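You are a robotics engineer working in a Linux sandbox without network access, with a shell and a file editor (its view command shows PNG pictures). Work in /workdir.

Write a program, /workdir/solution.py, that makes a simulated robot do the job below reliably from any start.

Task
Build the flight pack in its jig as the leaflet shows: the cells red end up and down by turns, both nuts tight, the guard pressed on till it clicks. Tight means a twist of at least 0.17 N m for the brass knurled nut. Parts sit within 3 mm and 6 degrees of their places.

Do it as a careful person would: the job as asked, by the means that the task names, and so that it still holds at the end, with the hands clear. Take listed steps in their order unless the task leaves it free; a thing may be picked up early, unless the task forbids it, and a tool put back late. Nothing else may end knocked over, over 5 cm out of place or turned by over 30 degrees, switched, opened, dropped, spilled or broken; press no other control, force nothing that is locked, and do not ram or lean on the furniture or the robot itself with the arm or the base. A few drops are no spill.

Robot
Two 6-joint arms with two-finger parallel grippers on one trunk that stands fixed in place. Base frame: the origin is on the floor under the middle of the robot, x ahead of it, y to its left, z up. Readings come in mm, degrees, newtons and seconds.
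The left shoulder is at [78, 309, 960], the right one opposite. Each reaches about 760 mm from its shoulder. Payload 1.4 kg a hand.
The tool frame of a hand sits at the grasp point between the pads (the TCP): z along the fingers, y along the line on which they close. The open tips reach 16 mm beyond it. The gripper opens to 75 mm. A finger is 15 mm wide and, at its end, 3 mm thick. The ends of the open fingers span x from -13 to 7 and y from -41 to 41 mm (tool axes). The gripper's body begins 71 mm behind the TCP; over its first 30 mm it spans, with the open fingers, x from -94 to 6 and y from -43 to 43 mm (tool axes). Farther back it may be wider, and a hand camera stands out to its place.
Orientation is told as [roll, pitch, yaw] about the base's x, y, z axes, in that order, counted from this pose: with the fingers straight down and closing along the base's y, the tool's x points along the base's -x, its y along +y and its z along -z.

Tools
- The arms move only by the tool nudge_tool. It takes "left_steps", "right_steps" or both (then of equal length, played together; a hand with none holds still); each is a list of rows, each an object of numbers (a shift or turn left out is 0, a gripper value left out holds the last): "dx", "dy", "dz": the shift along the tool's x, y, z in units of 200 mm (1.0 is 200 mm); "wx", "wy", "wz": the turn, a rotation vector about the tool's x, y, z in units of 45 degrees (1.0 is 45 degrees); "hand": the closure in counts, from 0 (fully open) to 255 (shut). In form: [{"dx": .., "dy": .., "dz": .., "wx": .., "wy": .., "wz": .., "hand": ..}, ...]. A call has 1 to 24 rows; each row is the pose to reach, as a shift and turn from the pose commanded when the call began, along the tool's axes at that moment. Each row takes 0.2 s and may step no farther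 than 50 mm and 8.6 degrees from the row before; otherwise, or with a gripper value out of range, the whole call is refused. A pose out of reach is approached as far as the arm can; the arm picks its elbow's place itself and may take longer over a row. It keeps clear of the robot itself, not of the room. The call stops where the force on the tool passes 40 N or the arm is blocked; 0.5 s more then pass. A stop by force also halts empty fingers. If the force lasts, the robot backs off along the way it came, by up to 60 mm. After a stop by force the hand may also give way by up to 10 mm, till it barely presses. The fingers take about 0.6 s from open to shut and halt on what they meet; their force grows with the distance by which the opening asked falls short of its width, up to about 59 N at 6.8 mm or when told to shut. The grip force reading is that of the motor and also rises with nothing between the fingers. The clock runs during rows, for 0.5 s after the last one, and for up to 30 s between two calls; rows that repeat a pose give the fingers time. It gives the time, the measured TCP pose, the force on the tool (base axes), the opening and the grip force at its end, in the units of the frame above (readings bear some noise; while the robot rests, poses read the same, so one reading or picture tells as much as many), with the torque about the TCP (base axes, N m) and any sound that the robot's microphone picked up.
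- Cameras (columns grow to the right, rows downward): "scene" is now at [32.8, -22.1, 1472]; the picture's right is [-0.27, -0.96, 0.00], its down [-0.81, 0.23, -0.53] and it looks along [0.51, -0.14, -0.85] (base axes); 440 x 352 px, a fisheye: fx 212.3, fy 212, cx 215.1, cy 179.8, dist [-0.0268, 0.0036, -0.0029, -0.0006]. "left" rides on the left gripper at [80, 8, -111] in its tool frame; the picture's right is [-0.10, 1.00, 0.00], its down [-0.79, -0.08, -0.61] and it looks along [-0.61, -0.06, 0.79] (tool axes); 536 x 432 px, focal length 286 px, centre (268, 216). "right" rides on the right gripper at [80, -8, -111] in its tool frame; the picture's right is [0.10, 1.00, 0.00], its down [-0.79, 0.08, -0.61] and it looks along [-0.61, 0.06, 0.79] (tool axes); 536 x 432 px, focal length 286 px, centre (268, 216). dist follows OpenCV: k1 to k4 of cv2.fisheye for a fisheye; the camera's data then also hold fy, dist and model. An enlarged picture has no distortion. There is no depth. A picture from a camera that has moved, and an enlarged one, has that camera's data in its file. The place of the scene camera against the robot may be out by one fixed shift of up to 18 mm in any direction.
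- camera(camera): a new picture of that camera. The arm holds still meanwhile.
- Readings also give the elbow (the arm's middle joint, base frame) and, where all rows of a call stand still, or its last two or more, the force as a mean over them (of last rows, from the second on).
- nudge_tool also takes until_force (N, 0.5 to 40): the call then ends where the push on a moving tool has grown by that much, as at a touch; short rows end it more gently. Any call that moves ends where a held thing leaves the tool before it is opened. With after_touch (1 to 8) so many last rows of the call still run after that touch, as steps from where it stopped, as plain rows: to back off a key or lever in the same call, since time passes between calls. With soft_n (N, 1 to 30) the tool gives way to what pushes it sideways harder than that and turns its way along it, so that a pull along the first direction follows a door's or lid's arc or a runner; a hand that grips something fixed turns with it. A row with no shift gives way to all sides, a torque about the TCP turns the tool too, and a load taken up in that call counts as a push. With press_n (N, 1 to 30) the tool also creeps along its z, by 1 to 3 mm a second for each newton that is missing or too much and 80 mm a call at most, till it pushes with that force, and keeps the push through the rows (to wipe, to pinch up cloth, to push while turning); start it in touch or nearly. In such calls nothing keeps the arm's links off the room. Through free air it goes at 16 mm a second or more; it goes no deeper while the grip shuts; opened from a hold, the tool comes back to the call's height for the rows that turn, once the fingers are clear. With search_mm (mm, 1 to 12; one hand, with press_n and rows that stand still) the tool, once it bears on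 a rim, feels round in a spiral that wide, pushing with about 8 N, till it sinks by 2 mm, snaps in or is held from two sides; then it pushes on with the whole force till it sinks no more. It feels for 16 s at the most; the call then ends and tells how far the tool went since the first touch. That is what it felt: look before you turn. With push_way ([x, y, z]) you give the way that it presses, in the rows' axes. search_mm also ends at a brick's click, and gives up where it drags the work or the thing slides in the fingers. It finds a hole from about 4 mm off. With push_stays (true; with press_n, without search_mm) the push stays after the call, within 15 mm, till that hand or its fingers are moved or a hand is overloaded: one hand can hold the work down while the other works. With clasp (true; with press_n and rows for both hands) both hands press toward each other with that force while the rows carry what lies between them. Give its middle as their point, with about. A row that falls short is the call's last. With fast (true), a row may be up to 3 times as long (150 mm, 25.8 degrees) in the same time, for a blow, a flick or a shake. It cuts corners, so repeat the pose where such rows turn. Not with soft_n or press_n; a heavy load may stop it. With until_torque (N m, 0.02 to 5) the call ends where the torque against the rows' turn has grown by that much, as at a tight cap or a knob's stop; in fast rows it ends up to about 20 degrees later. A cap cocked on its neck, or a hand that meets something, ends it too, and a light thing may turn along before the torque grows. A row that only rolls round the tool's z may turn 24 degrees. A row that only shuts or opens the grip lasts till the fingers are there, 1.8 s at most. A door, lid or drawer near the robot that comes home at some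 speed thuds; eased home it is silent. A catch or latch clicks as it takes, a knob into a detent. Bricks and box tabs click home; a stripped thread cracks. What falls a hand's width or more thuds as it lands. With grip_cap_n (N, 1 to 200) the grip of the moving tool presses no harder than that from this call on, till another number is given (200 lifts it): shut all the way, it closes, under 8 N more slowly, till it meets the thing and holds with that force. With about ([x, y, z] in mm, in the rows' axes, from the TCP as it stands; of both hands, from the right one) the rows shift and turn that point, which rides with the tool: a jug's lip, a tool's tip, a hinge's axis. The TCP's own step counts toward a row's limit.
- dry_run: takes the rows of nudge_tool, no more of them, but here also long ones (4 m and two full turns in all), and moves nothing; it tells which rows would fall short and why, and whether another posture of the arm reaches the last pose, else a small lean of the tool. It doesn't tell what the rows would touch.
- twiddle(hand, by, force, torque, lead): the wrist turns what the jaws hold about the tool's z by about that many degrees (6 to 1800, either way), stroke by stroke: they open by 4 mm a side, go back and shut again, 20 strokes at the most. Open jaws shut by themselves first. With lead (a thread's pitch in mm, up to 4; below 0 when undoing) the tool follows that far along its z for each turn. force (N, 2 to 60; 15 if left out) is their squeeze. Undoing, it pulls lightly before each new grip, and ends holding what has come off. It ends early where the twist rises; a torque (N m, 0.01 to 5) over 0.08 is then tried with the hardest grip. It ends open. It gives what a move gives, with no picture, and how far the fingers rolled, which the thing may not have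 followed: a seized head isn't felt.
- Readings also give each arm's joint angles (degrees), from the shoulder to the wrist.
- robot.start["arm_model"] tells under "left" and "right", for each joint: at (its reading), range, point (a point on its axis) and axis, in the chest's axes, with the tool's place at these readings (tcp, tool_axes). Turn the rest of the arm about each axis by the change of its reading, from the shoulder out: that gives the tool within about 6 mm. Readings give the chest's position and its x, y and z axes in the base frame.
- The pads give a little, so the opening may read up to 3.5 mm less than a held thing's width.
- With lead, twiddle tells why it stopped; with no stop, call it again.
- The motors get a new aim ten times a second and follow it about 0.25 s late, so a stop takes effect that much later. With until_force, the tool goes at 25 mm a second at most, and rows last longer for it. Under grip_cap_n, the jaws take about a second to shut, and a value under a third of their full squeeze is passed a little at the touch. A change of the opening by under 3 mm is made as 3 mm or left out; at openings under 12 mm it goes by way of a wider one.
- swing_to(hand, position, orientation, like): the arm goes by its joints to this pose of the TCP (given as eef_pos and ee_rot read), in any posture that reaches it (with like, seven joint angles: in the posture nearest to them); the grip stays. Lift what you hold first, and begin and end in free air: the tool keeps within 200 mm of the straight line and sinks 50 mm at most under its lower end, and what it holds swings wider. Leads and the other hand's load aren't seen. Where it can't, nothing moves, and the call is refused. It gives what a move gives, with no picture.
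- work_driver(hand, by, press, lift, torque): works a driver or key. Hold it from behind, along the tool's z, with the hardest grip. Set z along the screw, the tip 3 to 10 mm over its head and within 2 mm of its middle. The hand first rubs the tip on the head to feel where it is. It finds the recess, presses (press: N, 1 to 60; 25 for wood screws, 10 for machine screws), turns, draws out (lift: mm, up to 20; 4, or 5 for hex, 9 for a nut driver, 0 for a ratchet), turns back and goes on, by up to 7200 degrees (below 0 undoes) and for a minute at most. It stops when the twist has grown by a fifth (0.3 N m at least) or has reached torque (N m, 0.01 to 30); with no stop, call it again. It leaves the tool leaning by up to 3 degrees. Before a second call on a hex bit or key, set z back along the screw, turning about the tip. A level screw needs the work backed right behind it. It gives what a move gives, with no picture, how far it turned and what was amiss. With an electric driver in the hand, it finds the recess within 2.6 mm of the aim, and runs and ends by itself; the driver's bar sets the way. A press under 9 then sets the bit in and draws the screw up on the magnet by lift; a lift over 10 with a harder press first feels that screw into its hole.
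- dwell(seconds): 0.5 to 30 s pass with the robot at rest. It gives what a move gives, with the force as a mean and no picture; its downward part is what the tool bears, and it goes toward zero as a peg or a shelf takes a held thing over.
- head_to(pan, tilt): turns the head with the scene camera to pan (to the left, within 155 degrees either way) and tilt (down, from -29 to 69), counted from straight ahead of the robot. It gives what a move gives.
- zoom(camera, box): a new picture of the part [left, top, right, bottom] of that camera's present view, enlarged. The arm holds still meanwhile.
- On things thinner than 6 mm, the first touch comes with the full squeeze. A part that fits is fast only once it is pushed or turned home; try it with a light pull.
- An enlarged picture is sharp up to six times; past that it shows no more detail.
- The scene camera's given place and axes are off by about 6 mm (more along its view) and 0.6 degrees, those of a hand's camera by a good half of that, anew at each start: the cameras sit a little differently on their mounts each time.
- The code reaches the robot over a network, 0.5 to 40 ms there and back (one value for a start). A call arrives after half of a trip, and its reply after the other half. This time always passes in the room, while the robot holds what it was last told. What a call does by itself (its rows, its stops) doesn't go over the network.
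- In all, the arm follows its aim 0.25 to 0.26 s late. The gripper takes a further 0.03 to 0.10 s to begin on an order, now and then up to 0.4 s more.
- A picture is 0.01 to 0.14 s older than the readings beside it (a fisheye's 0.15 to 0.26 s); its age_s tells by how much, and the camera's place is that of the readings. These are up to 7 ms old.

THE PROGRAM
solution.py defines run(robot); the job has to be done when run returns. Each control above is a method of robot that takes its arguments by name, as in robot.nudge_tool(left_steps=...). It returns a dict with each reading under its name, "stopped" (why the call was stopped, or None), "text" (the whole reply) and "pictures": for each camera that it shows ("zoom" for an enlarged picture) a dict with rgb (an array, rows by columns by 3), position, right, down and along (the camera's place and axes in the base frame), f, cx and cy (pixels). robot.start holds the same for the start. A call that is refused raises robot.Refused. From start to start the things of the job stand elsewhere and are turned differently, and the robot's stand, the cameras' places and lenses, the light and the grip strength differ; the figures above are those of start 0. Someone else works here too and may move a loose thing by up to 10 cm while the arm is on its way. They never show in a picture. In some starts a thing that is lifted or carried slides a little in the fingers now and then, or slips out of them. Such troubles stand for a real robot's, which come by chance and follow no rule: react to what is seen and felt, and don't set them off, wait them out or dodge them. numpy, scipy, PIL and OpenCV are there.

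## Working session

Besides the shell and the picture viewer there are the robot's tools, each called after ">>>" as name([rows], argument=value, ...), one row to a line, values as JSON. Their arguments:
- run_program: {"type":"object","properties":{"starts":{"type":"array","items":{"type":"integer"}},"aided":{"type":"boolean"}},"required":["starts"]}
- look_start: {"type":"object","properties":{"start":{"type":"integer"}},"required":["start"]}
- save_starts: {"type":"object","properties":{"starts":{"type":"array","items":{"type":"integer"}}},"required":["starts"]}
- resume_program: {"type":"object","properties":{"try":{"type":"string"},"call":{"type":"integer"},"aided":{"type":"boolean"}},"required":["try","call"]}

Start 0 reads:
time_s: 0.0
left_eef_pos: [283.9, 429.9, 955.2]
left_ee_rot: [0.0, 1.1, 0.7]
left_contact_force: [0.0, 0.2, 0.4]
left_ft_torque: [0.02, 0.01, 0.01]
left_width: 75.1
left_grasp_force: 0.0
left_joint angles: [-25.7, 6.8, 0.0, 103.2, 71.0, 90.5, -25.0]
left_elbow: [106.0, 322.1, 1221.9]
right_eef_pos: [291.3, -160.5, 1022.1]
right_ee_rot: [0.6, 0.5, 0.3]
right_contact_force: [0.0, 0.5, 0.1]
right_ft_torque: [0.0, 0.0, 0.0]
right_width: 75.1
right_grasp_force: 0.1
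right_joint angles: [26.5, 8.8, 0.0, 85.6, 85.8, 89.3, 26.2]
right_elbow: [114.1, -273.0, 1221.0]
chest position: [0.1, 0.0, 959.9]
chest axes: [[1.0, 0.0004, 0.0], [-0.0004, 1.0, 0.0], [0.0, 0.0, 1.0]]
head pan, tilt: [-15.7, 57.8]
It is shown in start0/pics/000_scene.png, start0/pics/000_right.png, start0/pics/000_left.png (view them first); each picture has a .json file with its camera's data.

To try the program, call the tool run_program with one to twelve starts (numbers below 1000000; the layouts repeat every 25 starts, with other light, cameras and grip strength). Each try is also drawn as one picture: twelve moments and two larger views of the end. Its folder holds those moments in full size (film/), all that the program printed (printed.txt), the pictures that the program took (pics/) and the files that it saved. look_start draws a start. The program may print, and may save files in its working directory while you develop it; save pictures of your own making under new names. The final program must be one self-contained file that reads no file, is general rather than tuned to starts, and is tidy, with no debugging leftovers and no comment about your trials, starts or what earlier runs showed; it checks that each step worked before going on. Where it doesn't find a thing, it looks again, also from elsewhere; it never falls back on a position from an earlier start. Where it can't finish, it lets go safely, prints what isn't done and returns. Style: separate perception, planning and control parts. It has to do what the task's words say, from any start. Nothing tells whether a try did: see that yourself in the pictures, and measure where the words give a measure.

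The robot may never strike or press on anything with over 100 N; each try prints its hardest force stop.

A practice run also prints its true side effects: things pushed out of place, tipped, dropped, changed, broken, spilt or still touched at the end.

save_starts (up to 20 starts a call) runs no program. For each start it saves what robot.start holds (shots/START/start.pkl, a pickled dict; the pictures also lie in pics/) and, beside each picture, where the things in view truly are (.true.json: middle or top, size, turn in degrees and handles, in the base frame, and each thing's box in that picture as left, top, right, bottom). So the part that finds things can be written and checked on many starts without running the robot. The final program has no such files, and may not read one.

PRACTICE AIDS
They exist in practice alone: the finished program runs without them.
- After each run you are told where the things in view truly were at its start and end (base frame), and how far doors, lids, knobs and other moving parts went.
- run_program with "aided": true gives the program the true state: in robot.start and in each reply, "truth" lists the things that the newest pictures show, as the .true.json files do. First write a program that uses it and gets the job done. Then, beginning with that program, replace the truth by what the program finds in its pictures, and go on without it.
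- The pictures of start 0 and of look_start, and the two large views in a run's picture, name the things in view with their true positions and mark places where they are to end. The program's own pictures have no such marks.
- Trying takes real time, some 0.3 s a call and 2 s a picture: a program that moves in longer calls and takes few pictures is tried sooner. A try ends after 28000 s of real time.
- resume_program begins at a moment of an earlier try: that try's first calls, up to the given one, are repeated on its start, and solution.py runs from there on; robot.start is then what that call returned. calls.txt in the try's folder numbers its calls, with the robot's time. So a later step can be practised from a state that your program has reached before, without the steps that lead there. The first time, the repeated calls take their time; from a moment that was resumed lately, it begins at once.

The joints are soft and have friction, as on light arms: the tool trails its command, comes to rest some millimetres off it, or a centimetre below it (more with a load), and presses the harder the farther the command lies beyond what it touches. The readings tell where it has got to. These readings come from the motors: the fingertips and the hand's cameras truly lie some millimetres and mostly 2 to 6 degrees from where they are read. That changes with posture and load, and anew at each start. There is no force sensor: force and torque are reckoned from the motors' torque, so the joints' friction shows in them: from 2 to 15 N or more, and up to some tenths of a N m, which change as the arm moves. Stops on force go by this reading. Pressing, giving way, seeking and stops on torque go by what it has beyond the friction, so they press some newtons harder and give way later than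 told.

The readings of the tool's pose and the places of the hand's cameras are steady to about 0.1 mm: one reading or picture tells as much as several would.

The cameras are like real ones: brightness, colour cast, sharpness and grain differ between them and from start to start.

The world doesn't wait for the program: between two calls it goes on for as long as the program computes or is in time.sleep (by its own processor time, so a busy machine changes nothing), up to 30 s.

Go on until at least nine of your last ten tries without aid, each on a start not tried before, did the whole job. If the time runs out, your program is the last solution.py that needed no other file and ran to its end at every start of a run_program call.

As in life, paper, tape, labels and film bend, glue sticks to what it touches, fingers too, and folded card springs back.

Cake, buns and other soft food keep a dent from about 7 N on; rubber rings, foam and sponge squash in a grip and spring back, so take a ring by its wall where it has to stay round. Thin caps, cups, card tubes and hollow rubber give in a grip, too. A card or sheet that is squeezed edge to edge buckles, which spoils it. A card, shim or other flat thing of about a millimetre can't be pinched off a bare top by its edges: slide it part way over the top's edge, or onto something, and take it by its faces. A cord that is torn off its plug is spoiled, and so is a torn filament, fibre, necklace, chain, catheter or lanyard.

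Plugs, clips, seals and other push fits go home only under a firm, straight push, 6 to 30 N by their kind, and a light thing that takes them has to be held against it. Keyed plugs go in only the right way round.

```bash
cd /workdir; ls -laR . | head -50; cat start0/pics/*.json; nproc; free -g; python3 -V; pip list 2>/dev/null
```

```text
.:
total 16
drwxr-xr-x  4 agent agent 4096 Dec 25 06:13 .
drwxr-xr-x 22 root  root  4096 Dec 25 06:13 ..
drwxr-xr-x  2 agent agent 4096 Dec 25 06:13 pics
drwxr-xr-x  3 agent agent 4096 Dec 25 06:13 start0

./pics:
total 8
drwxr-xr-x 2 agent agent 4096 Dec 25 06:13 .
drwxr-xr-x 4 agent agent 4096 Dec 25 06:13 ..

./start0:
total 12
drwxr-xr-x 3 agent agent 4096 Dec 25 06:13 .
drwxr-xr-x 4 agent agent 4096 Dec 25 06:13 ..
drwxr-xr-x 2 agent agent 4096 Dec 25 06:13 pics

./start0/pics:
total 852
drwxr-xr-x 2 agent agent   4096 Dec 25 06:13 .
drwxr-xr-x 3 agent agent   4096 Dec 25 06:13 ..
-rw-r--r-- 1 agent agent    198 Jan  1  1970 000_left.json
-rw-r--r-- 1 agent agent 279789 Jan  1  1970 000_left.png
-rw-r--r-- 1 agent agent    197 Jan  1  1970 000_right.json
-rw-r--r-- 1 agent agent 355937 Jan  1  1970 000_right.png
-rw-r--r-- 1 agent agent    272 Jan  1  1970 000_scene.json
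-rw-r--r-- 1 agent agent 211858 Jan  1  1970 000_scene.png
{"position": [205.0, 437.4, 1067.9], "right": [0.0866, 0.9963, -0.0008], "down": [0.8011, -0.0692, 0.5945], "along": [0.5923, -0.0521, -0.8041], "f": 286.3, "cx": 268.0, "cy": 216.0, "age_s": 0.081}{"position": [211.6, -169.6, 1132.6], "right": [-0.1013, 0.9948, 0.0122], "down": [0.7931, 0.0734, 0.6047], "along": [0.6006, 0.0708, -0.7964], "f": 286.3, "cx": 268.0, "cy": 216.0, "age_s": 0.085}{"position": [32.8, -22.1, 1472.0], "right": [-0.2699, -0.9629, 0.0], "down": [-0.8146, 0.2284, -0.5331], "along": [0.5133, -0.1439, -0.846], "f": 212.3, "cx": 215.1, "cy": 179.8, "fy": 212.0, "dist": [-0.0268, 0.0036, -0.0029, -0.0006], "model": "fisheye", "age_s": 0.25}2
               total        used        free      shared  buff/cache   available
Mem:               3           0           3           0           0           3
Swap:              0           0           0
Python 3.13.15
```

View /workdir/start0/pics/000_scene.png

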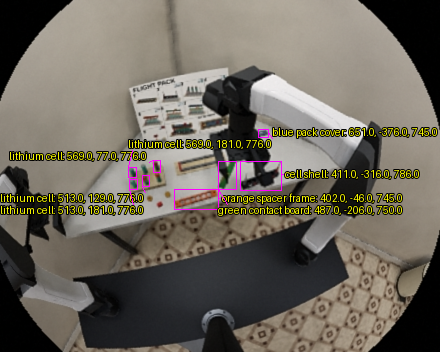

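View /workdir/start0/pics/000_right.png

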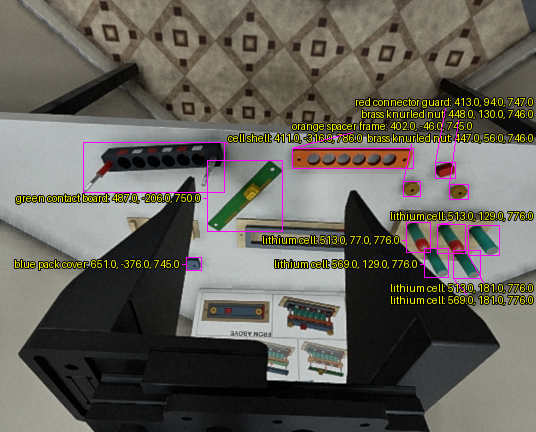

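View /workdir/start0/pics/000_left.png

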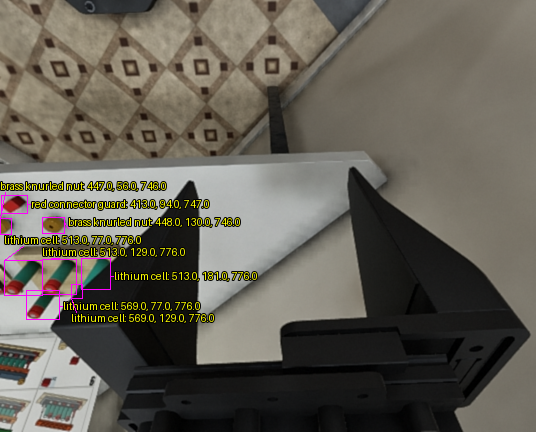

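>>> save_starts(starts=[0,1,2,3,4,5,6,7,8,9,10,11,12,13,14,15,16,17,18,19])

```text
shots/0: start.pkl, pics/000_scene.true.json, pics/000_right.true.json, pics/000_left.true.json
shots/1: start.pkl, pics/000_scene.true.json, pics/000_right.true.json, pics/000_left.true.json
shots/2: start.pkl, pics/000_scene.true.json, pics/000_right.true.json, pics/000_left.true.json
shots/3: start.pkl, pics/000_scene.true.json, pics/000_right.true.json, pics/000_left.true.json
shots/4: start.pkl, pics/000_scene.true.json, pics/000_right.true.json, pics/000_left.true.json
shots/5: start.pkl, pics/000_scene.true.json, pics/000_right.true.json, pics/000_left.true.json
shots/6: start.pkl, pics/000_scene.true.json, pics/000_right.true.json, pics/000_left.true.json
shots/7: start.pkl, pics/000_scene.true.json, pics/000_right.true.json, pics/000_left.true.json
shots/8: start.pkl, pics/000_scene.true.json, pics/000_right.true.json, pics/000_left.true.json
shots/9: start.pkl, pics/000_scene.true.json, pics/000_right.true.json, pics/000_left.true.json
shots/10: start.pkl, pics/000_scene.true.json, pics/000_right.true.json, pics/000_left.true.json
shots/11: start.pkl, pics/000_scene.true.json, pics/000_right.true.json, pics/000_left.true.json
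shots/12: start.pkl, pics/000_scene.true.json, pics/000_right.true.json, pics/000_left.true.json
shots/13: start.pkl, pics/000_scene.true.json, pics/000_right.true.json, pics/000_left.true.json
shots/14: start.pkl, pics/000_scene.true.json, pics/000_right.true.json, pics/000_left.true.json
shots/15: start.pkl, pics/000_scene.true.json, pics/000_right.true.json, pics/000_left.true.json
shots/16: start.pkl, pics/000_scene.true.json, pics/000_right.true.json, pics/000_left.true.json
shots/17: start.pkl, pics/000_scene.true.json, pics/000_right.true.json, pics/000_left.true.json
shots/18: start.pkl, pics/000_scene.true.json, pics/000_right.true.json, pics/000_left.true.json
shots/19: start.pkl, pics/000_scene.true.json, pics/000_right.true.json, pics/000_left.true.json
```

>>> look_start(start=1)

```text
time_s: 0.0
left_eef_pos: [255.7, 468.5, 953.6]
left_ee_rot: [0.2, 0.9, 0.7]
left_contact_force: [0.5, 0.9, -0.6]
left_ft_torque: [0.01, 0.02, -0.01]
left_width: 75.0
left_grasp_force: 0.1
left_joint angles: [-34.8, 5.6, 0.0, 105.0, 70.1, 90.7, -34.1]
left_elbow: [97.0, 326.0, 1223.0]
right_eef_pos: [250.4, -102.8, 1015.7]
right_ee_rot: [0.5, 0.4, 0.7]
right_contact_force: [-0.6, 1.0, -0.2]
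right_ft_torque: [0.03, 0.01, -0.01]
right_width: 75.0
right_grasp_force: 0.1
right_joint angles: [39.8, 8.0, 0.0, 88.0, 84.0, 89.4, 39.1]
right_elbow: [104.1, -264.1, 1220.9]
chest position: [-0.1, -0.0, 960.1]
chest axes: [[1.0, 0.0004, 0.0], [-0.0004, 1.0, 0.0], [0.0, 0.0, 1.0]]
head pan, tilt: [-4.0, 68.8]
pictures: runs/002_start1/pics/000_scene.png, runs/002_start1/pics/000_right.png, runs/002_start1/pics/000_left.png
```

```bash
cd /workdir; cat shots/0/pics/000_scene.true.json; echo; cat shots/0/pics/000_right.true.json; echo; python3 -c "
import pickle
d=pickle.load(open('shots/0/start.pkl','rb'))
for k,v in d.items():
    if k=='pictures':
        for c,p in v.items(): print(c,{a:(b if a!='rgb' else b.shape) for a,b in p.items()})
    else: print(k,repr(v))
"; python3 -c "import cv2, scipy, numpy, PIL; print(cv2.__version__, scipy.__version__, numpy.__version__, PIL.__version__)"; python3 -c "import matplotlib" ; python3 -c "import torch"; python3 -c "import mujoco"; which gcc g++
```

```text
{"time_s": 0.0, "things": [{"name": "cell shell", "centre": [411.0, -316.0, 786.0], "size": [168.0, 27.0, 93.0], "yaw": 96.0, "tilt": 0, "foot_top_z": [740.0, 833.0], "box": [240, 161, 281, 190]}, {"name": "lithium cell", "centre": [513.0, 129.0, 776.0], "size": [18.0, 18.0, 65.0], "yaw": -90.0, "tilt": 0, "foot_top_z": [744.0, 809.0], "box": [142, 175, 149, 186]}, {"name": "lithium cell", "centre": [513.0, 181.0, 776.0], "size": [18.0, 18.0, 65.0], "yaw": -90.0, "tilt": 180, "foot_top_z": [744.0, 809.0], "box": [129, 179, 137, 189]}, {"name": "lithium cell", "centre": [569.0, 77.0, 776.0], "size": [18.0, 18.0, 65.0], "yaw": -90.0, "tilt": 0, "foot_top_z": [744.0, 809.0], "box": [153, 160, 160, 172]}, {"name": "lithium cell", "centre": [569.0, 181.0, 776.0], "size": [18.0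, 18.0, 65.0], "yaw": -90.0, "tilt": 180, "foot_top_z": [744.0, 809.0], "box": [128, 167, 136, 177]}, {"name": "lithium cell", "centre": [513.0, 77.0, 776.0], "size": [18.0, 18.0, 65.0], "yaw": -90.0, "tilt": 0, "foot_top_z": [744.0, 809.0]}, {"name": "lithium cell", "centre": [569.0, 129.0, 776.0], "size": [18.0, 18.0, 65.0], "yaw": -90.0, "tilt": 180, "foot_top_z": [744.0, 809.0]}, {"name": "orange spacer frame", "centre": [402.0, -46.0, 745.0], "size": [168.0, 27.0, 10.0], "yaw": -87.0, "tilt": 0, "foot_top_z": [740.0, 750.0], "box": [174, 189, 218, 209]}, {"name": "green contact board", "centre": [487.0, -206.0, 750.0], "size": [168.0, 27.0, 20.0], "yaw": 141.0, "tilt": 0, "foot_top_z": [740.0, 760.0], "box": [218, 161, 236, 189]}, {"name": "blue pack cover", "centre": [651.0, -376.0, 745.0], "size": [168.0, 27.0, 10.0], "yaw": 93.0, "tilt": 0, "foot_top_z": [740.0, 750.0], "box": [258, 129, 268, 137]}, {"name": "brass knurled nut", "centre": [447.0, 56.0, 746.0], "size": [23.0, 23.0, 13.0], "yaw": -110.0, "tilt": 0, "foot_top_z": [740.0, 753.0]}, {"name": "brass knurled nut", "centre": [448.0, 130.0, 746.0], "size": [23.0, 23.0, 13.0], "yaw": -80.0, "tilt": 0, "foot_top_z": [740.0, 753.0]}, {"name": "red connector guard", "centre": [413.0, 94.0, 747.0], "size": [21.0, 14.0, 14.0], "yaw": 115.0, "tilt": 0, "foot_top_z": [740.0, 754.0]}]}
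{"time_s": 0.0, "things": [{"name": "cell shell", "centre": [411.0, -316.0, 786.0], "size": [168.0, 27.0, 93.0], "yaw": 96.0, "tilt": 0, "foot_top_z": [740.0, 833.0], "box": [83, 142, 224, 192]}, {"name": "lithium cell", "centre": [513.0, 129.0, 776.0], "size": [18.0, 18.0, 65.0], "yaw": -90.0, "tilt": 0, "foot_top_z": [744.0, 809.0], "box": [437, 224, 465, 253]}, {"name": "lithium cell", "centre": [513.0, 181.0, 776.0], "size": [18.0, 18.0, 65.0], "yaw": -90.0, "tilt": 180, "foot_top_z": [744.0, 809.0], "box": [468, 225, 499, 255]}, {"name": "lithium cell", "centre": [569.0, 77.0, 776.0], "size": [18.0, 18.0, 65.0], "yaw": -90.0, "tilt": 0, "foot_top_z": [744.0, 809.0]}, {"name": "lithium cell", "centre": [569.0, 181.0, 776.0], "size": [18.0, 18.0, 65.0], "yaw": -90.0, "tilt": 180, "foot_top_z": [744.0, 809.0], "box": [453, 250, 480, 278]}, {"name": "lithium cell", "centre": [513.0, 77.0, 776.0], "size": [18.0, 18.0, 65.0], "yaw": -90.0, "tilt": 0, "foot_top_z": [744.0, 809.0], "box": [406, 222, 430, 252]}, {"name": "lithium cell", "centre": [569.0, 129.0, 776.0], "size": [18.0, 18.0, 65.0], "yaw": -90.0, "tilt": 180, "foot_top_z": [744.0, 809.0], "box": [424, 248, 448, 277]}, {"name": "orange spacer frame", "centre": [402.0, -46.0, 745.0], "size": [168.0, 27.0, 10.0], "yaw": -87.0, "tilt": 0, "foot_top_z": [740.0, 750.0], "box": [292, 148, 413, 168]}, {"name": "green contact board", "centre": [487.0, -206.0, 750.0], "size": [168.0, 27.0, 20.0], "yaw": 141.0, "tilt": 0, "foot_top_z": [740.0, 760.0], "box": [207, 160, 282, 231]}, {"name": "blue pack cover", "centre": [651.0, -376.0, 745.0], "size": [168.0, 27.0, 10.0], "yaw": 93.0, "tilt": 0, "foot_top_z": [740.0, 750.0], "box": [186, 257, 201, 270]}, {"name": "brass knurled nut", "centre": [447.0, 56.0, 746.0], "size":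 [23.0, 23.0, 13.0], "yaw": -110.0, "tilt": 0, "foot_top_z": [740.0, 753.0], "box": [403, 181, 420, 196]}, {"name": "brass knurled nut", "centre": [448.0, 130.0, 746.0], "size": [23.0, 23.0, 13.0], "yaw": -80.0, "tilt": 0, "foot_top_z": [740.0, 753.0], "box": [449, 184, 468, 199]}, {"name": "red connector guard", "centre": [413.0, 94.0, 747.0], "size": [21.0, 14.0, 14.0], "yaw": 115.0, "tilt": 0, "foot_top_z": [740.0, 754.0], "box": [435, 162, 455, 178]}]}
stopped None
text 'time_s: 0.0\nleft_eef_pos: [283.9, 429.9, 955.2]\nleft_ee_rot: [0.0, 1.1, 0.7]\nleft_contact_force: [0.0, 0.2, 0.4]\nleft_ft_torque: [0.02, 0.01, 0.01]\nleft_width: 75.1\nleft_grasp_force: 0.0\nleft_joint angles: [-25.7, 6.8, 0.0, 103.2, 71.0, 90.5, -25.0]\nleft_elbow: [106.0, 322.1, 1221.9]\nright_eef_pos: [291.3, -160.5, 1022.1]\nright_ee_rot: [0.6, 0.5, 0.3]\nright_contact_force: [0.0, 0.5, 0.1]\nright_ft_torque: [0.0, 0.0, 0.0]\nright_width: 75.1\nright_grasp_force: 0.1\nright_joint angles: [26.5, 8.8, 0.0, 85.6, 85.8, 89.3, 26.2]\nright_elbow: [114.1, -273.0, 1221.0]\nchest position: [0.1, 0.0, 959.9]\nchest axes: [[1.0, 0.0004, 0.0], [-0.0004, 1.0, 0.0], [0.0, 0.0, 1.0]]\nhead pan, tilt: [-15.7, 57.8]'
time_s 0.0
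left_eef_pos [283.9, 429.9, 955.2]
left_ee_rot [0.0, 1.1, 0.7]
left_contact_force [0.0, 0.2, 0.4]
left_ft_torque [0.02, 0.01, 0.01]
left_width 75.1
left_grasp_force 0.0
left_joint angles [-25.7, 6.8, 0.0, 103.2, 71.0, 90.5, -25.0]
left_elbow [106.0, 322.1, 1221.9]
right_eef_pos [291.3, -160.5, 1022.1]
right_ee_rot [0.6, 0.5, 0.3]
right_contact_force [0.0, 0.5, 0.1]
right_ft_torque [0.0, 0.0, 0.0]
right_width 75.1
right_grasp_force 0.1
right_joint angles [26.5, 8.8, 0.0, 85.6, 85.8, 89.3, 26.2]
right_elbow [114.1, -273.0, 1221.0]
chest position [0.1, 0.0, 959.9]
chest axes [[1.0, 0.0004, 0.0], [-0.0004, 1.0, 0.0], [0.0, 0.0, 1.0]]
head pan, tilt [-15.7, 57.8]
scene {'position': array([  32.8,  -22.1, 1472. ]), 'right': array([-0.2699, -0.9629,  0.    ]), 'down': array([-0.8146,  0.2284, -0.5331]), 'along': array([ 0.5133, -0.1439, -0.846 ]), 'f': 212.3, 'cx': 215.1, 'cy': 179.8, 'fy': 212.0, 'dist': array([-0.0268,  0.0036, -0.0029, -0.0006]), 'model': 'fisheye', 'age_s': 0.25, 'rgb': (352, 440, 3)}
right {'position': array([ 211.6, -169.6, 1132.6]), 'right': array([-0.1013,  0.9948,  0.0122]), 'down': array([0.7931, 0.0734, 0.6047]), 'along': array([ 0.6006,  0.0708, -0.7964]), 'f': 286.3, 'cx': 268.0, 'cy': 216.0, 'age_s': 0.085, 'rgb': (432, 536, 3)}
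left {'position': array([ 205. ,  437.4, 1067.9]), 'right': array([ 8.660e-02,  9.963e-01, -8.000e-04]), 'down': array([ 0.8011, -0.0692,  0.5945]), 'along': array([ 0.5923, -0.0521, -0.8041]), 'f': 286.3, 'cx': 268.0, 'cy': 216.0, 'age_s': 0.081, 'rgb': (432, 536, 3)}
arm_model {'left': {'at': [-25.66, 6.85, 0.0, 103.21, 70.97, 90.51, -24.97], 'range': [[-148.0, 173.0], [-88.0, 118.0], [0.0, 0.0], [2.0, 175.0], [-88.0, 88.0], [2.0, 178.0], [-118.0, 118.0]], 'point': [[60.0, 300.0, -40.9], [78.0, 308.6, 0.0], [78.0, 308.6, 0.0], [106.4, 322.3, 262.1], [332.4, 430.9, 234.5], [366.8, 447.4, 159.8], [330.5, 430.3, 125.2]], 'axis': [[0.0, 0.0, -1.0], [-0.4331, 0.9013, 0.0], [0.0, 0.0, 0.0], [-0.4331, 0.9013, 0.0], [-0.4331, 0.9013, 0.0], [0.9012, 0.433, -0.0179], [0.02, -0.0003, 0.9998]], 'slides': [False, False, False, False, False, False, False], 'tcp': [283.9, 429.8, -4.9], 'tool_axes': [[-0.9997, -0.012, 0.02], [-0.012, 0.9999, 0.0006], [-0.02, 0.0003, -0.9998]]}, 'right': {'at': [26.47, 8.81, 0.0, 85.57, 85.8, 89.25, 26.18], 'range': [[-148.0, 173.0], [-88.0, 118.0], [0.0, 0.0], [2.0, 175.0], [-88.0, 88.0], [2.0, 178.0], [-118.0, 118.0]], 'point': [[60.0, -300.0, -40.9], [77.9, -291.1, 0.0], [77.9, -291.1, 0.0], [114.1, -273.0, 260.9], [336.9, -162.1, 302.0], [372.0, -144.6, 227.9], [336.4, -161.9, 192.7]], 'axis': [[0.0, 0.0, 1.0], [-0.4458, 0.8952, 0.0], [0.0, 0.0, 0.0], [-0.4458, 0.8952, 0.0], [-0.4458, 0.8952, 0.0], [-0.8952, -0.4458, 0.0031], [-0.0086, 0.0102, -0.9999]], 'slides': [False, False, False, False, False, False, False], 'tcp': [291.2, -160.7, 62.1], 'tool_axes': [[-1.0, -0.0051, 0.0085], [-0.005, 0.9999, 0.0103], [-0.0086, 0.0102, -0.9999]]}}
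4.12.0 1.16.1 2.3.5 12.3.0Traceback (most recent call last):
  File "<string>", line 1, in <module>
    import matplotlib
ModuleNotFoundError: No module named 'matplotlib'
Traceback (most recent call last):
  File "<string>", line 1, in <module>
    import torch
ModuleNotFoundError: No module named 'torch'
which: no gcc in (/usr/local/sbin:/usr/local/bin:/usr/sbin:/usr/bin:/sbin:/bin)
which: no g++ in (/usr/local/sbin:/usr/local/bin:/usr/sbin:/usr/bin:/sbin:/bin)
```

View /workdir/runs/002_start1/pics/000_scene.png

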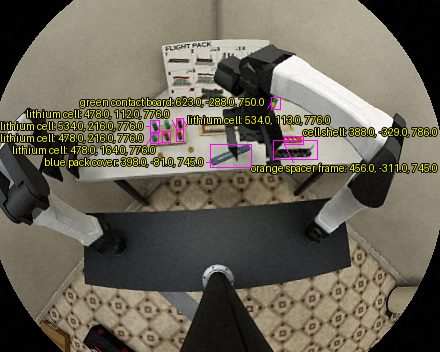

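View /workdir/runs/002_start1/pics/000_right.png

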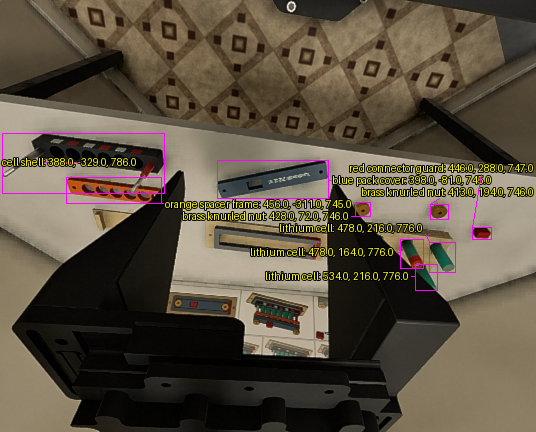

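```bash
cd /workdir; cat > dump_true.py <<'EOF'
import json,glob,pickle,sys
for s in range(25):
    th={}
    fs=glob.glob(f'shots/{s}/pics/*.true.json')
    if not fs: continue
    for f in fs:
        for t in json.load(open(f))['things']:
            th[(t['name'],tuple(t['centre']))]=t
    d=pickle.load(open(f'shots/{s}/start.pkl','rb'))
    print('== start',s,'L',d['left_eef_pos'],'R',d['right_eef_pos'],'head',d['head pan, tilt'])
    for k in sorted(th):
        t=th[k]; print('   ',t['name'],t['centre'],t['size'],t['yaw'],t['tilt'],t['foot_top_z'],{a:b for a,b in t.items() if a not in('name','centre','size','yaw','tilt','foot_top_z','box')})
EOF
python3 dump_true.py | head -150
cat > solution.py <<'EOF'
import numpy as np
def run(robot):
    r=robot.swing_to(hand='right',position=[200,-450,1050],orientation=[0,0,-30])
    print(r['text'])
    r=robot.head_to(pan=0,tilt=50)
    print(r['text'])
    print(r.keys(), r.get('pictures',{}).keys())
    r=robot.camera(camera='scene')
    print(r['text'])
    r=robot.zoom(camera='scene',box=[110,40,280,180])
    print(r['text'])
    print({k:(v if k!='rgb' else v.shape) for k,v in r['pictures']['zoom'].items()})
    r=robot.zoom(camera='scene',box=[140,80,215,140])
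    r=robot.zoom(camera='scene',box=[190,80,265,140])
    r=robot.zoom(camera='scene',box=[120,120,220,200])
    r=robot.zoom(camera='scene',box=[200,120,320,220])
EOF
```

```text
== start 0 L [283.9, 429.9, 955.2] R [291.3, -160.5, 1022.1] head [-15.7, 57.8]
    blue pack cover [651.0, -376.0, 745.0] [168.0, 27.0, 10.0] 93.0 0 [740.0, 750.0] {}
    brass knurled nut [447.0, 56.0, 746.0] [23.0, 23.0, 13.0] -110.0 0 [740.0, 753.0] {}
    brass knurled nut [448.0, 130.0, 746.0] [23.0, 23.0, 13.0] -80.0 0 [740.0, 753.0] {}
    cell shell [411.0, -316.0, 786.0] [168.0, 27.0, 93.0] 96.0 0 [740.0, 833.0] {}
    green contact board [487.0, -206.0, 750.0] [168.0, 27.0, 20.0] 141.0 0 [740.0, 760.0] {}
    lithium cell [513.0, 77.0, 776.0] [18.0, 18.0, 65.0] -90.0 0 [744.0, 809.0] {}
    lithium cell [513.0, 129.0, 776.0] [18.0, 18.0, 65.0] -90.0 0 [744.0, 809.0] {}
    lithium cell [513.0, 181.0, 776.0] [18.0, 18.0, 65.0] -90.0 180 [744.0, 809.0] {}
    lithium cell [569.0, 77.0, 776.0] [18.0, 18.0, 65.0] -90.0 0 [744.0, 809.0] {}
    lithium cell [569.0, 129.0, 776.0] [18.0, 18.0, 65.0] -90.0 180 [744.0, 809.0] {}
    lithium cell [569.0, 181.0, 776.0] [18.0, 18.0, 65.0] -90.0 180 [744.0, 809.0] {}
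    orange spacer frame [402.0, -46.0, 745.0] [168.0, 27.0, 10.0] -87.0 0 [740.0, 750.0] {}
    red connector guard [413.0, 94.0, 747.0] [21.0, 14.0, 14.0] 115.0 0 [740.0, 754.0] {}
== start 1 L [255.7, 468.5, 953.6] R [250.4, -102.8, 1015.7] head [-4.0, 68.8]
    blue pack cover [398.0, -81.0, 745.0] [168.0, 27.0, 10.0] -68.0 0 [740.0, 750.0] {}
    brass knurled nut [413.0, 194.0, 746.0] [23.0, 23.0, 13.0] -107.0 0 [740.0, 753.0] {}
    brass knurled nut [428.0, 72.0, 746.0] [23.0, 23.0, 13.0] 86.0 0 [740.0, 753.0] {}
    cell shell [388.0, -329.0, 786.0] [168.0, 27.0, 93.0] -90.0 0 [740.0, 833.0] {}
    green contact board [623.0, -288.0, 750.0] [168.0, 27.0, 20.0] -31.0 0 [740.0, 760.0] {}
    lithium cell [478.0, 112.0, 776.0] [18.0, 18.0, 65.0] -90.0 0 [744.0, 809.0] {}
    lithium cell [478.0, 164.0, 776.0] [18.0, 18.0, 65.0] -90.0 0 [744.0, 809.0] {}
    lithium cell [478.0, 216.0, 776.0] [18.0, 18.0, 65.0] -90.0 180 [744.0, 809.0] {}
    lithium cell [534.0, 113.0, 776.0] [18.0, 18.0, 65.0] -90.0 0 [744.0, 809.0] {}
    lithium cell [534.0, 216.0, 776.0] [18.0, 18.0, 65.0] -90.0 180 [744.0, 809.0] {}
    orange spacer frame [456.0, -311.0, 745.0] [168.0, 27.0, 10.0] -90.0 0 [740.0, 750.0] {}
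    red connector guard [446.0, 288.0, 747.0] [21.0, 14.0, 14.0] -82.0 0 [740.0, 754.0] {}
== start 2 L [302.0, 550.9, 955.9] R [307.1, -129.4, 956.3] head [16.0, 37.0]
    blue pack cover [628.0, -198.0, 745.0] [168.0, 27.0, 10.0] -86.0 0 [740.0, 750.0] {}
    brass knurled nut [449.0, 272.0, 746.0] [23.0, 23.0, 13.0] -89.0 0 [740.0, 753.0] {}
    brass knurled nut [514.0, 117.0, 746.0] [23.0, 23.0, 13.0] -71.0 0 [740.0, 753.0] {}
    cell shell [438.0, -232.0, 786.0] [168.0, 27.0, 93.0] -96.0 0 [740.0, 833.0] {}
    green contact board [640.0, -257.0, 760.0] [168.0, 27.0, 20.0] -86.0 0 [750.0, 770.0] {}
    lithium cell [513.0, 219.0, 776.0] [18.0, 18.0, 65.0] -90.0 0 [744.0, 809.0] {}
    lithium cell [513.0, 271.0, 776.0] [18.0, 18.0, 65.0] -90.0 0 [744.0, 809.0] {}
    lithium cell [513.0, 323.0, 776.0] [18.0, 18.0, 65.0] -90.0 180 [744.0, 809.0] {}
    lithium cell [569.0, 219.0, 776.0] [18.0, 18.0, 65.0] -90.0 0 [744.0, 809.0] {}
    lithium cell [569.0, 271.0, 776.0] [18.0, 18.0, 65.0] -90.0 180 [744.0, 809.0] {}
    lithium cell [569.0, 323.0, 776.0] [18.0, 18.0, 65.0] -90.0 180 [744.0, 809.0] {}
    orange spacer frame [489.0, -83.0, 745.0] [168.0, 27.0, 10.0] -80.0 0 [740.0, 750.0] {}
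    red connector guard [408.0, 227.0, 747.0] [21.0, 14.0, 14.0] -143.0 0 [740.0, 754.0] {}
== start 3 L [324.1, 524.4, 957.1] R [352.0, -176.8, 956.0] head [7.7, 55.5]
    blue pack cover [679.0, -331.0, 745.0] [168.0, 27.0, 10.0] -90.0 0 [740.0, 750.0] {}
    brass knurled nut [452.0, 262.0, 746.0] [23.0, 23.0, 13.0] 100.0 0 [740.0, 753.0] {}
    brass knurled nut [464.0, 68.0, 746.0] [23.0, 23.0, 13.0] -56.0 0 [740.0, 753.0] {}
    cell shell [425.0, -314.0, 786.0] [168.0, 27.0, 93.0] -88.0 0 [740.0, 833.0] {}
    green contact board [429.0, -66.0, 750.0] [168.0, 27.0, 20.0] 109.0 0 [740.0, 760.0] {}
    lithium cell [513.0, 148.0, 776.0] [18.0, 18.0, 65.0] -90.0 0 [744.0, 809.0] {}
    lithium cell [513.0, 200.0, 776.0] [18.0, 18.0, 65.0] -90.0 0 [744.0, 809.0] {}
    lithium cell [513.0, 252.0, 776.0] [18.0, 18.0, 65.0] -90.0 180 [744.0, 809.0] {}
    lithium cell [569.0, 148.0, 776.0] [18.0, 18.0, 65.0] -90.0 0 [744.0, 809.0] {}
    lithium cell [569.0, 200.0, 776.0] [18.0, 18.0, 65.0] -90.0 180 [744.0, 809.0] {}
    lithium cell [569.0, 252.0, 776.0] [18.0, 18.0, 65.0] -90.0 180 [744.0, 809.0] {}
    orange spacer frame [491.0, -242.0, 745.0] [168.0, 27.0, 10.0] -92.0 0 [740.0, 750.0] {}
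    red connector guard [505.0, 340.0, 747.0] [21.0, 14.0, 14.0] 55.0 0 [740.0, 754.0] {}
== start 4 L [335.5, 377.1, 956.2] R [306.3, -379.5, 950.5] head [7.5, 38.9]
    blue pack cover [561.0, -153.0, 745.0] [168.0, 27.0, 10.0] -109.0 0 [740.0, 750.0] {}
    brass knurled nut [389.0, 353.0, 746.0] [23.0, 23.0, 13.0] -113.0 0 [740.0, 753.0] {}
    brass knurled nut [451.0, 258.0, 746.0] [23.0, 23.0, 13.0] -135.0 0 [740.0, 753.0] {}
    cell shell [407.0, 2.0, 786.0] [168.0, 27.0, 93.0] -111.0 0 [740.0, 833.0] {}
    green contact board [629.0, -110.0, 750.0] [168.0, 27.0, 20.0] 97.0 0 [740.0, 760.0] {}
    lithium cell [478.0, 324.0, 776.0] [18.0, 18.0, 65.0] -90.0 0 [744.0, 809.0] {}
    lithium cell [478.0, 376.0, 776.0] [18.0, 18.0, 65.0] -90.0 0 [744.0, 809.0] {}
    lithium cell [478.0, 428.0, 776.0] [18.0, 18.0, 65.0] -90.0 180 [744.0, 809.0] {}
    lithium cell [534.0, 324.0, 776.0] [18.0, 18.0, 65.0] -90.0 0 [744.0, 809.0] {}
    lithium cell [534.0, 376.0, 776.0] [18.0, 18.0, 65.0] -90.0 180 [744.0, 809.0] {}
    lithium cell [534.0, 428.0, 776.0] [18.0, 18.0, 65.0] -90.0 180 [744.0, 809.0] {}
    orange spacer frame [456.0, -99.0, 745.0] [168.0, 27.0, 10.0] -90.0 0 [740.0, 750.0] {}
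    red connector guard [409.0, 451.0, 747.0] [21.0, 14.0, 14.0] -115.0 0 [740.0, 754.0] {}
== start 5 L [236.3, 492.1, 999.6] R [265.0, -60.3, 955.9] head [-3.3, 42.0]
    blue pack cover [611.0, -328.0, 745.0] [168.0, 27.0, 10.0] 109.0 0 [740.0, 750.0] {}
    brass knurled nut [393.0, 222.0, 746.0] [23.0, 23.0, 13.0] -125.0 0 [740.0, 753.0] {}
    brass knurled nut [435.0, 261.0, 746.0] [23.0, 23.0, 13.0] 171.0 0 [740.0, 753.0] {}
    cell shell [425.0, 49.0, 786.0] [168.0, 27.0, 93.0] 79.0 0 [740.0, 833.0] {}
    green contact board [414.0, -175.0, 750.0] [168.0, 27.0, 20.0] -68.0 0 [740.0, 760.0] {}
    lithium cell [478.0, 183.0, 776.0] [18.0, 18.0, 65.0] -90.0 0 [744.0, 809.0] {}
    lithium cell [478.0, 235.0, 776.0] [18.0, 18.0, 65.0] -90.0 0 [744.0, 809.0] {}
    lithium cell [478.0, 287.0, 776.0] [18.0, 18.0, 65.0] -90.0 180 [744.0, 809.0] {}
    lithium cell [534.0, 235.0, 776.0] [18.0, 18.0, 65.0] -90.0 180 [744.0, 809.0] {}
    lithium cell [534.0, 287.0, 776.0] [18.0, 18.0, 65.0] -90.0 180 [744.0, 809.0] {}
    orange spacer frame [452.0, -350.0, 745.0] [168.0, 27.0, 10.0] 157.0 0 [740.0, 750.0] {}
    red connector guard [523.0, 360.0, 747.0] [21.0, 14.0, 14.0] -166.0 0 [740.0, 754.0] {}
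== start 6 L [301.4, 550.9, 957.7] R [278.8, -441.4, 954.1] head [11.6, 57.1]
    blue pack cover [579.0, -227.0, 745.0] [168.0, 27.0, 10.0] -77.0 0 [740.0, 750.0] {}
    cell shell [394.0, -183.0, 786.0] [168.0, 27.0, 93.0] -94.0 0 [740.0, 833.0] {}
    green contact board [592.0, -270.0, 760.0] [168.0, 27.0, 20.0] -67.0 0 [750.0, 770.0] {}
    lithium cell [478.0, 183.0, 776.0] [18.0, 18.0, 65.0] -90.0 0 [744.0, 809.0] {}
    lithium cell [478.0, 235.0, 776.0] [18.0, 18.0, 65.0] -90.0 0 [744.0, 809.0] {}
    lithium cell [478.0, 287.0, 776.0] [18.0, 18.0, 65.0] -90.0 180 [744.0, 809.0] {}
    lithium cell [534.0, 183.0, 776.0] [18.0, 18.0, 65.0] -90.0 0 [744.0, 809.0] {}
    lithium cell [534.0, 235.0, 776.0] [18.0, 18.0, 65.0] -90.0 180 [744.0, 809.0] {}
    lithium cell [534.0, 287.0, 776.0] [18.0, 18.0, 65.0] -90.0 180 [744.0, 809.0] {}
    orange spacer frame [456.0, -240.0, 745.0] [168.0, 27.0, 10.0] -90.0 0 [740.0, 750.0] {}
    red connector guard [407.0, 302.0, 747.0] [21.0, 14.0, 14.0] 74.0 0 [740.0, 754.0] {}
== start 7 L [312.9, 242.0, 1008.3] R [316.7, -101.9, 956.5] head [25.1, 68.8]
    blue pack cover [667.0, -289.0, 745.0] [168.0, 27.0, 10.0] -160.0 0 [740.0, 750.0] {}
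    brass knurled nut [419.0, 110.0, 746.0] [23.0, 23.0, 13.0] -137.0 0 [740.0, 753.0] {}
    brass knurled nut [484.0, 158.0, 746.0] [23.0, 23.0, 13.0] -119.0 0 [740.0, 753.0] {}
    cell shell [450.0, -88.0, 786.0] [168.0, 27.0, 93.0] -125.0 0 [740.0, 833.0] {}
    green contact board [565.0, -261.0, 764.0] [168.0, 27.0, 20.0] 34.0 0 [754.0, 774.0] {}
    lithium cell [513.0, 219.0, 776.0] [18.0, 18.0, 65.0] -90.0 0 [744.0, 809.0] {}
    lithium cell [513.0, 271.0, 776.0] [18.0, 18.0, 65.0] -90.0 0 [744.0, 809.0] {}
    lithium cell [513.0, 323.0, 776.0] [18.0, 18.0, 65.0] -90.0 180 [744.0, 809.0] {}
    lithium cell [569.0, 219.0, 776.0] [18.0, 18.0, 65.0] -90.0 0 [744.0, 809.0] {}
    lithium cell [569.0, 271.0, 776.0] [18.0, 18.0, 65.0] -90.0 180 [744.0, 809.0] {}
    lithium cell [569.0, 323.0, 776.0] [18.0, 18.0, 65.0] -90.0 180 [744.0, 809.0] {}
    orange spacer frame [493.0, -216.0, 745.0] [168.0, 27.0, 10.0] -90.0 0 [740.0, 750.0] {}
    red connector guard [592.0, 383.0, 747.0] [21.0, 14.0, 14.0] -167.0 0 [740.0, 754.0] {}
== start 8 L [245.8, 593.4, 957.0] R [267.9, -53.9, 955.4] head [-12.5, 46.5]
    blue pack cover [633.0, -166.0, 745.0] [168.0, 27.0, 10.0] 23.0 0 [740.0, 750.0] {}
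    brass knurled nut [429.0, 250.0, 746.0] [23.0, 23.0, 13.0] -98.0 0 [740.0, 753.0] {}
    brass knurled nut [442.0, 181.0, 746.0] [23.0, 23.0, 13.0] 58.0 0 [740.0, 753.0] {}
    cell shell [414.0, -160.0, 786.0] [168.0, 27.0, 93.0] -80.0 0 [740.0, 833.0] {}
    green contact board [419.0, 66.0, 758.0] [168.0, 27.0, 20.0] 147.0 6 [740.0, 775.0] {}
    lithium cell [478.0, 324.0, 776.0] [18.0, 18.0, 65.0] -90.0 0 [744.0, 809.0] {}
    lithium cell [478.0, 376.0, 776.0] [18.0, 18.0, 65.0] -90.0 0 [744.0, 809.0] {}
    lithium cell [478.0, 428.0, 776.0] [18.0, 18.0, 65.0] -90.0 180 [744.0, 809.0] {}
    lithium cell [534.0, 324.0, 776.0] [18.0, 18.0, 65.0] -90.0 0 [744.0, 809.0] {}
    lithium cell [534.0, 376.0, 776.0] [18.0, 18.0, 65.0] -90.0 180 [744.0, 809.0] {}
    lithium cell [534.0, 428.0, 776.0] [18.0, 18.0, 65.0] -90.0 180 [744.0, 809.0] {}
    orange spacer frame [457.0, -19.0, 745.0] [168.0, 27.0, 10.0] -90.0 0 [740.0, 750.0] {}
== start 9 L [259.3, 585.5, 957.6] R [269.5, -25.0, 956.4] head [32.7, 45.8]
    blue pack cover [637.0, -169.0, 745.0] [168.0, 27.0, 10.0] -63.0 0 [740.0, 750.0] {}
    brass knurled nut [388.0, 266.0, 746.0] [23.0, 23.0, 13.0] -73.0 0 [740.0, 753.0] {}
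    brass knurled nut [430.0, 170.0, 746.0] [23.0, 23.0, 13.0] -82.0 0 [740.0, 753.0] {}
    cell shell [416.0, -71.0, 786.0] [168.0, 27.0, 93.0] -87.0 0 [740.0, 833.0] {}
    green contact board [624.0, -196.0, 758.0] [168.0, 27.0, 20.0] -43.0 11 [740.0, 776.0] {}
    lithium cell [478.0, 254.0, 776.0] [18.0, 18.0, 65.0] -90.0 0 [744.0, 809.0] {}
    lithium cell [478.0, 306.0, 776.0] [18.0, 18.0, 65.0] -90.0 0 [744.0, 809.0] {}
    lithium cell [478.0, 358.0, 776.0] [18.0, 18.0, 65.0] -90.0 180 [744.0, 809.0] {}
    lithium cell [534.0, 254.0, 776.0] [18.0, 18.0, 65.0] -90.0 0 [744.0, 809.0] {}
    lithium cell [534.0, 306.0, 776.0] [18.0, 18.0, 65.0] -90.0 180 [744.0, 809.0] {}
    lithium cell [534.0, 358.0, 776.0] [18.0, 18.0, 65.0] -90.0 180 [744.0, 809.0] {}
    orange spacer frame [456.0, -169.0, 745.0] [168.0, 27.0, 10.0] -90.0 0 [740.0, 750.0] {}
    red connector guard [528.0, 452.0, 747.0] [21.0, 14.0, 14.0] 47.0 0 [740.0, 754.0] {}
== start 10 L [293.5, 556.0, 957.9] R [267.0, -51.3, 986.5] head [-9.9, 34.6]
    blue pack cover [629.0, -312.0, 745.0] [168.0, 27.0, 10.0] -105.0 0 [740.0, 750.0] {}
    brass knurled nut [435.0, 239.0, 746.0] [23.0, 23.0, 13.0] -76.0 0 [740.0, 753.0] {}
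    brass knurled nut [458.0, 337.0, 746.0] [23.0, 23.0, 13.0] 19.0 0 [740.0, 753.0] {}
    cell shell [444.0, -188.0, 786.0] [168.0, 27.0, 93.0] -96.0 0 [740.0, 833.0] {}
    lithium cell [513.0, 219.0, 776.0] [18.0, 18.0, 65.0] -90.0 0 [744.0, 809.0] {}
    lithium cell [513.0, 271.0, 776.0] [18.0, 18.0, 65.0] -90.0 0 [744.0, 809.0] {}
    lithium cell [513.0, 323.0, 776.0] [18.0, 18.0, 65.0] -90.0 180 [744.0, 809.0] {}
    lithium cell [569.0, 219.0, 776.0] [18.0, 18.0, 65.0] -90.0 0 [744.0, 809.0] {}
    lithium cell [569.0, 271.0, 776.0] [18.0, 18.0, 65.0] -90.0 180 [744.0, 809.0] {}
    lithium cell [569.0, 323.0, 776.0] [18.0, 18.0, 65.0] -90.0 180 [744.0, 809.0] {}
    orange spacer frame [491.0, -204.0, 745.0] [168.0, 27.0, 10.0] -90.0 0 [740.0, 750.0] {}
    red connector guard [406.0, 386.0, 747.0] [21.0, 14.0, 14.0] 64.0 0 [740.0, 754.0] {}
== start 11 L [232.9, 604.0, 959.6] R [269.6, -13.5, 986.7] head [34.6, 54.7]
    blue pack cover [617.0, -143.0, 745.0] [168.0, 27.0, 10.0] -57.0 0 [740.0, 750.0] {}
```

>>> run_program(starts=[0])

```text
start 0: the program crashed; ended at 0 s after 1 calls; force stops 0; side effects: none; picture: runs/003_start0/film.png
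truly, at the start (base frame, mm): cell shell middle [411.0, -316.0, 786.0], turned 96.0 degrees; lithium cell middle [513.0, 129.0, 776.0], turned -90.0 degrees; lithium cell middle [513.0, 181.0, 776.0], turned -90.0 degrees; lithium cell middle [569.0, 77.0, 776.0], turned -90.0 degrees; lithium cell middle [569.0, 181.0, 776.0], turned -90.0 degrees; lithium cell middle [513.0, 77.0, 776.0], turned -90.0 degrees; lithium cell middle [569.0, 129.0, 776.0], turned -90.0 degrees; orange spacer frame middle [402.0, -46.0, 745.0], turned -87.0 degrees; green contact board middle [487.0, -206.0, 750.0], turned 141.0 degrees; blue pack cover middle [651.0, -376.0, 745.0], turned 93.0 degrees; brass knurled nut middle [447.0, 56.0, 746.0], turned -110.0 degrees; brass knurled nut middle [448.0, 130.0, 746.0], turned -80.0 degrees; red connector guard middle [413.0, 94.0, 747.0], turned 115.0 degrees
truly, at the end (base frame, mm): cell shell middle [411.0, -316.0, 786.0], turned 96.0 degrees; lithium cell middle [513.0, 129.0, 776.0], turned -90.0 degrees; lithium cell middle [513.0, 181.0, 776.0], turned -90.0 degrees; lithium cell middle [569.0, 77.0, 776.0], turned -90.0 degrees; lithium cell middle [569.0, 181.0, 776.0], turned -90.0 degrees; lithium cell middle [513.0, 77.0, 776.0], turned -90.0 degrees; lithium cell middle [569.0, 129.0, 776.0], turned -90.0 degrees; orange spacer frame middle [402.0, -46.0, 745.0], turned -87.0 degrees; green contact board middle [487.0, -206.0, 750.0], turned 141.0 degrees; blue pack cover middle [651.0, -376.0, 745.0], turned 93.0 degrees; brass knurled nut middle [447.0, 56.0, 746.0], turned -110.0 degrees; brass knurled nut middle [448.0, 130.0, 746.0], turned -80.0 degrees; red connector guard middle [413.0, 94.0, 747.0],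 turned 115.0 degrees
Traceback (most recent call last):
  File "solution.py", line 3, in run
    r=robot.swing_to(hand='right',position=[200,-450,1050],orientation=[0,0,-30])
Refused: it found no way there; nothing moved
```

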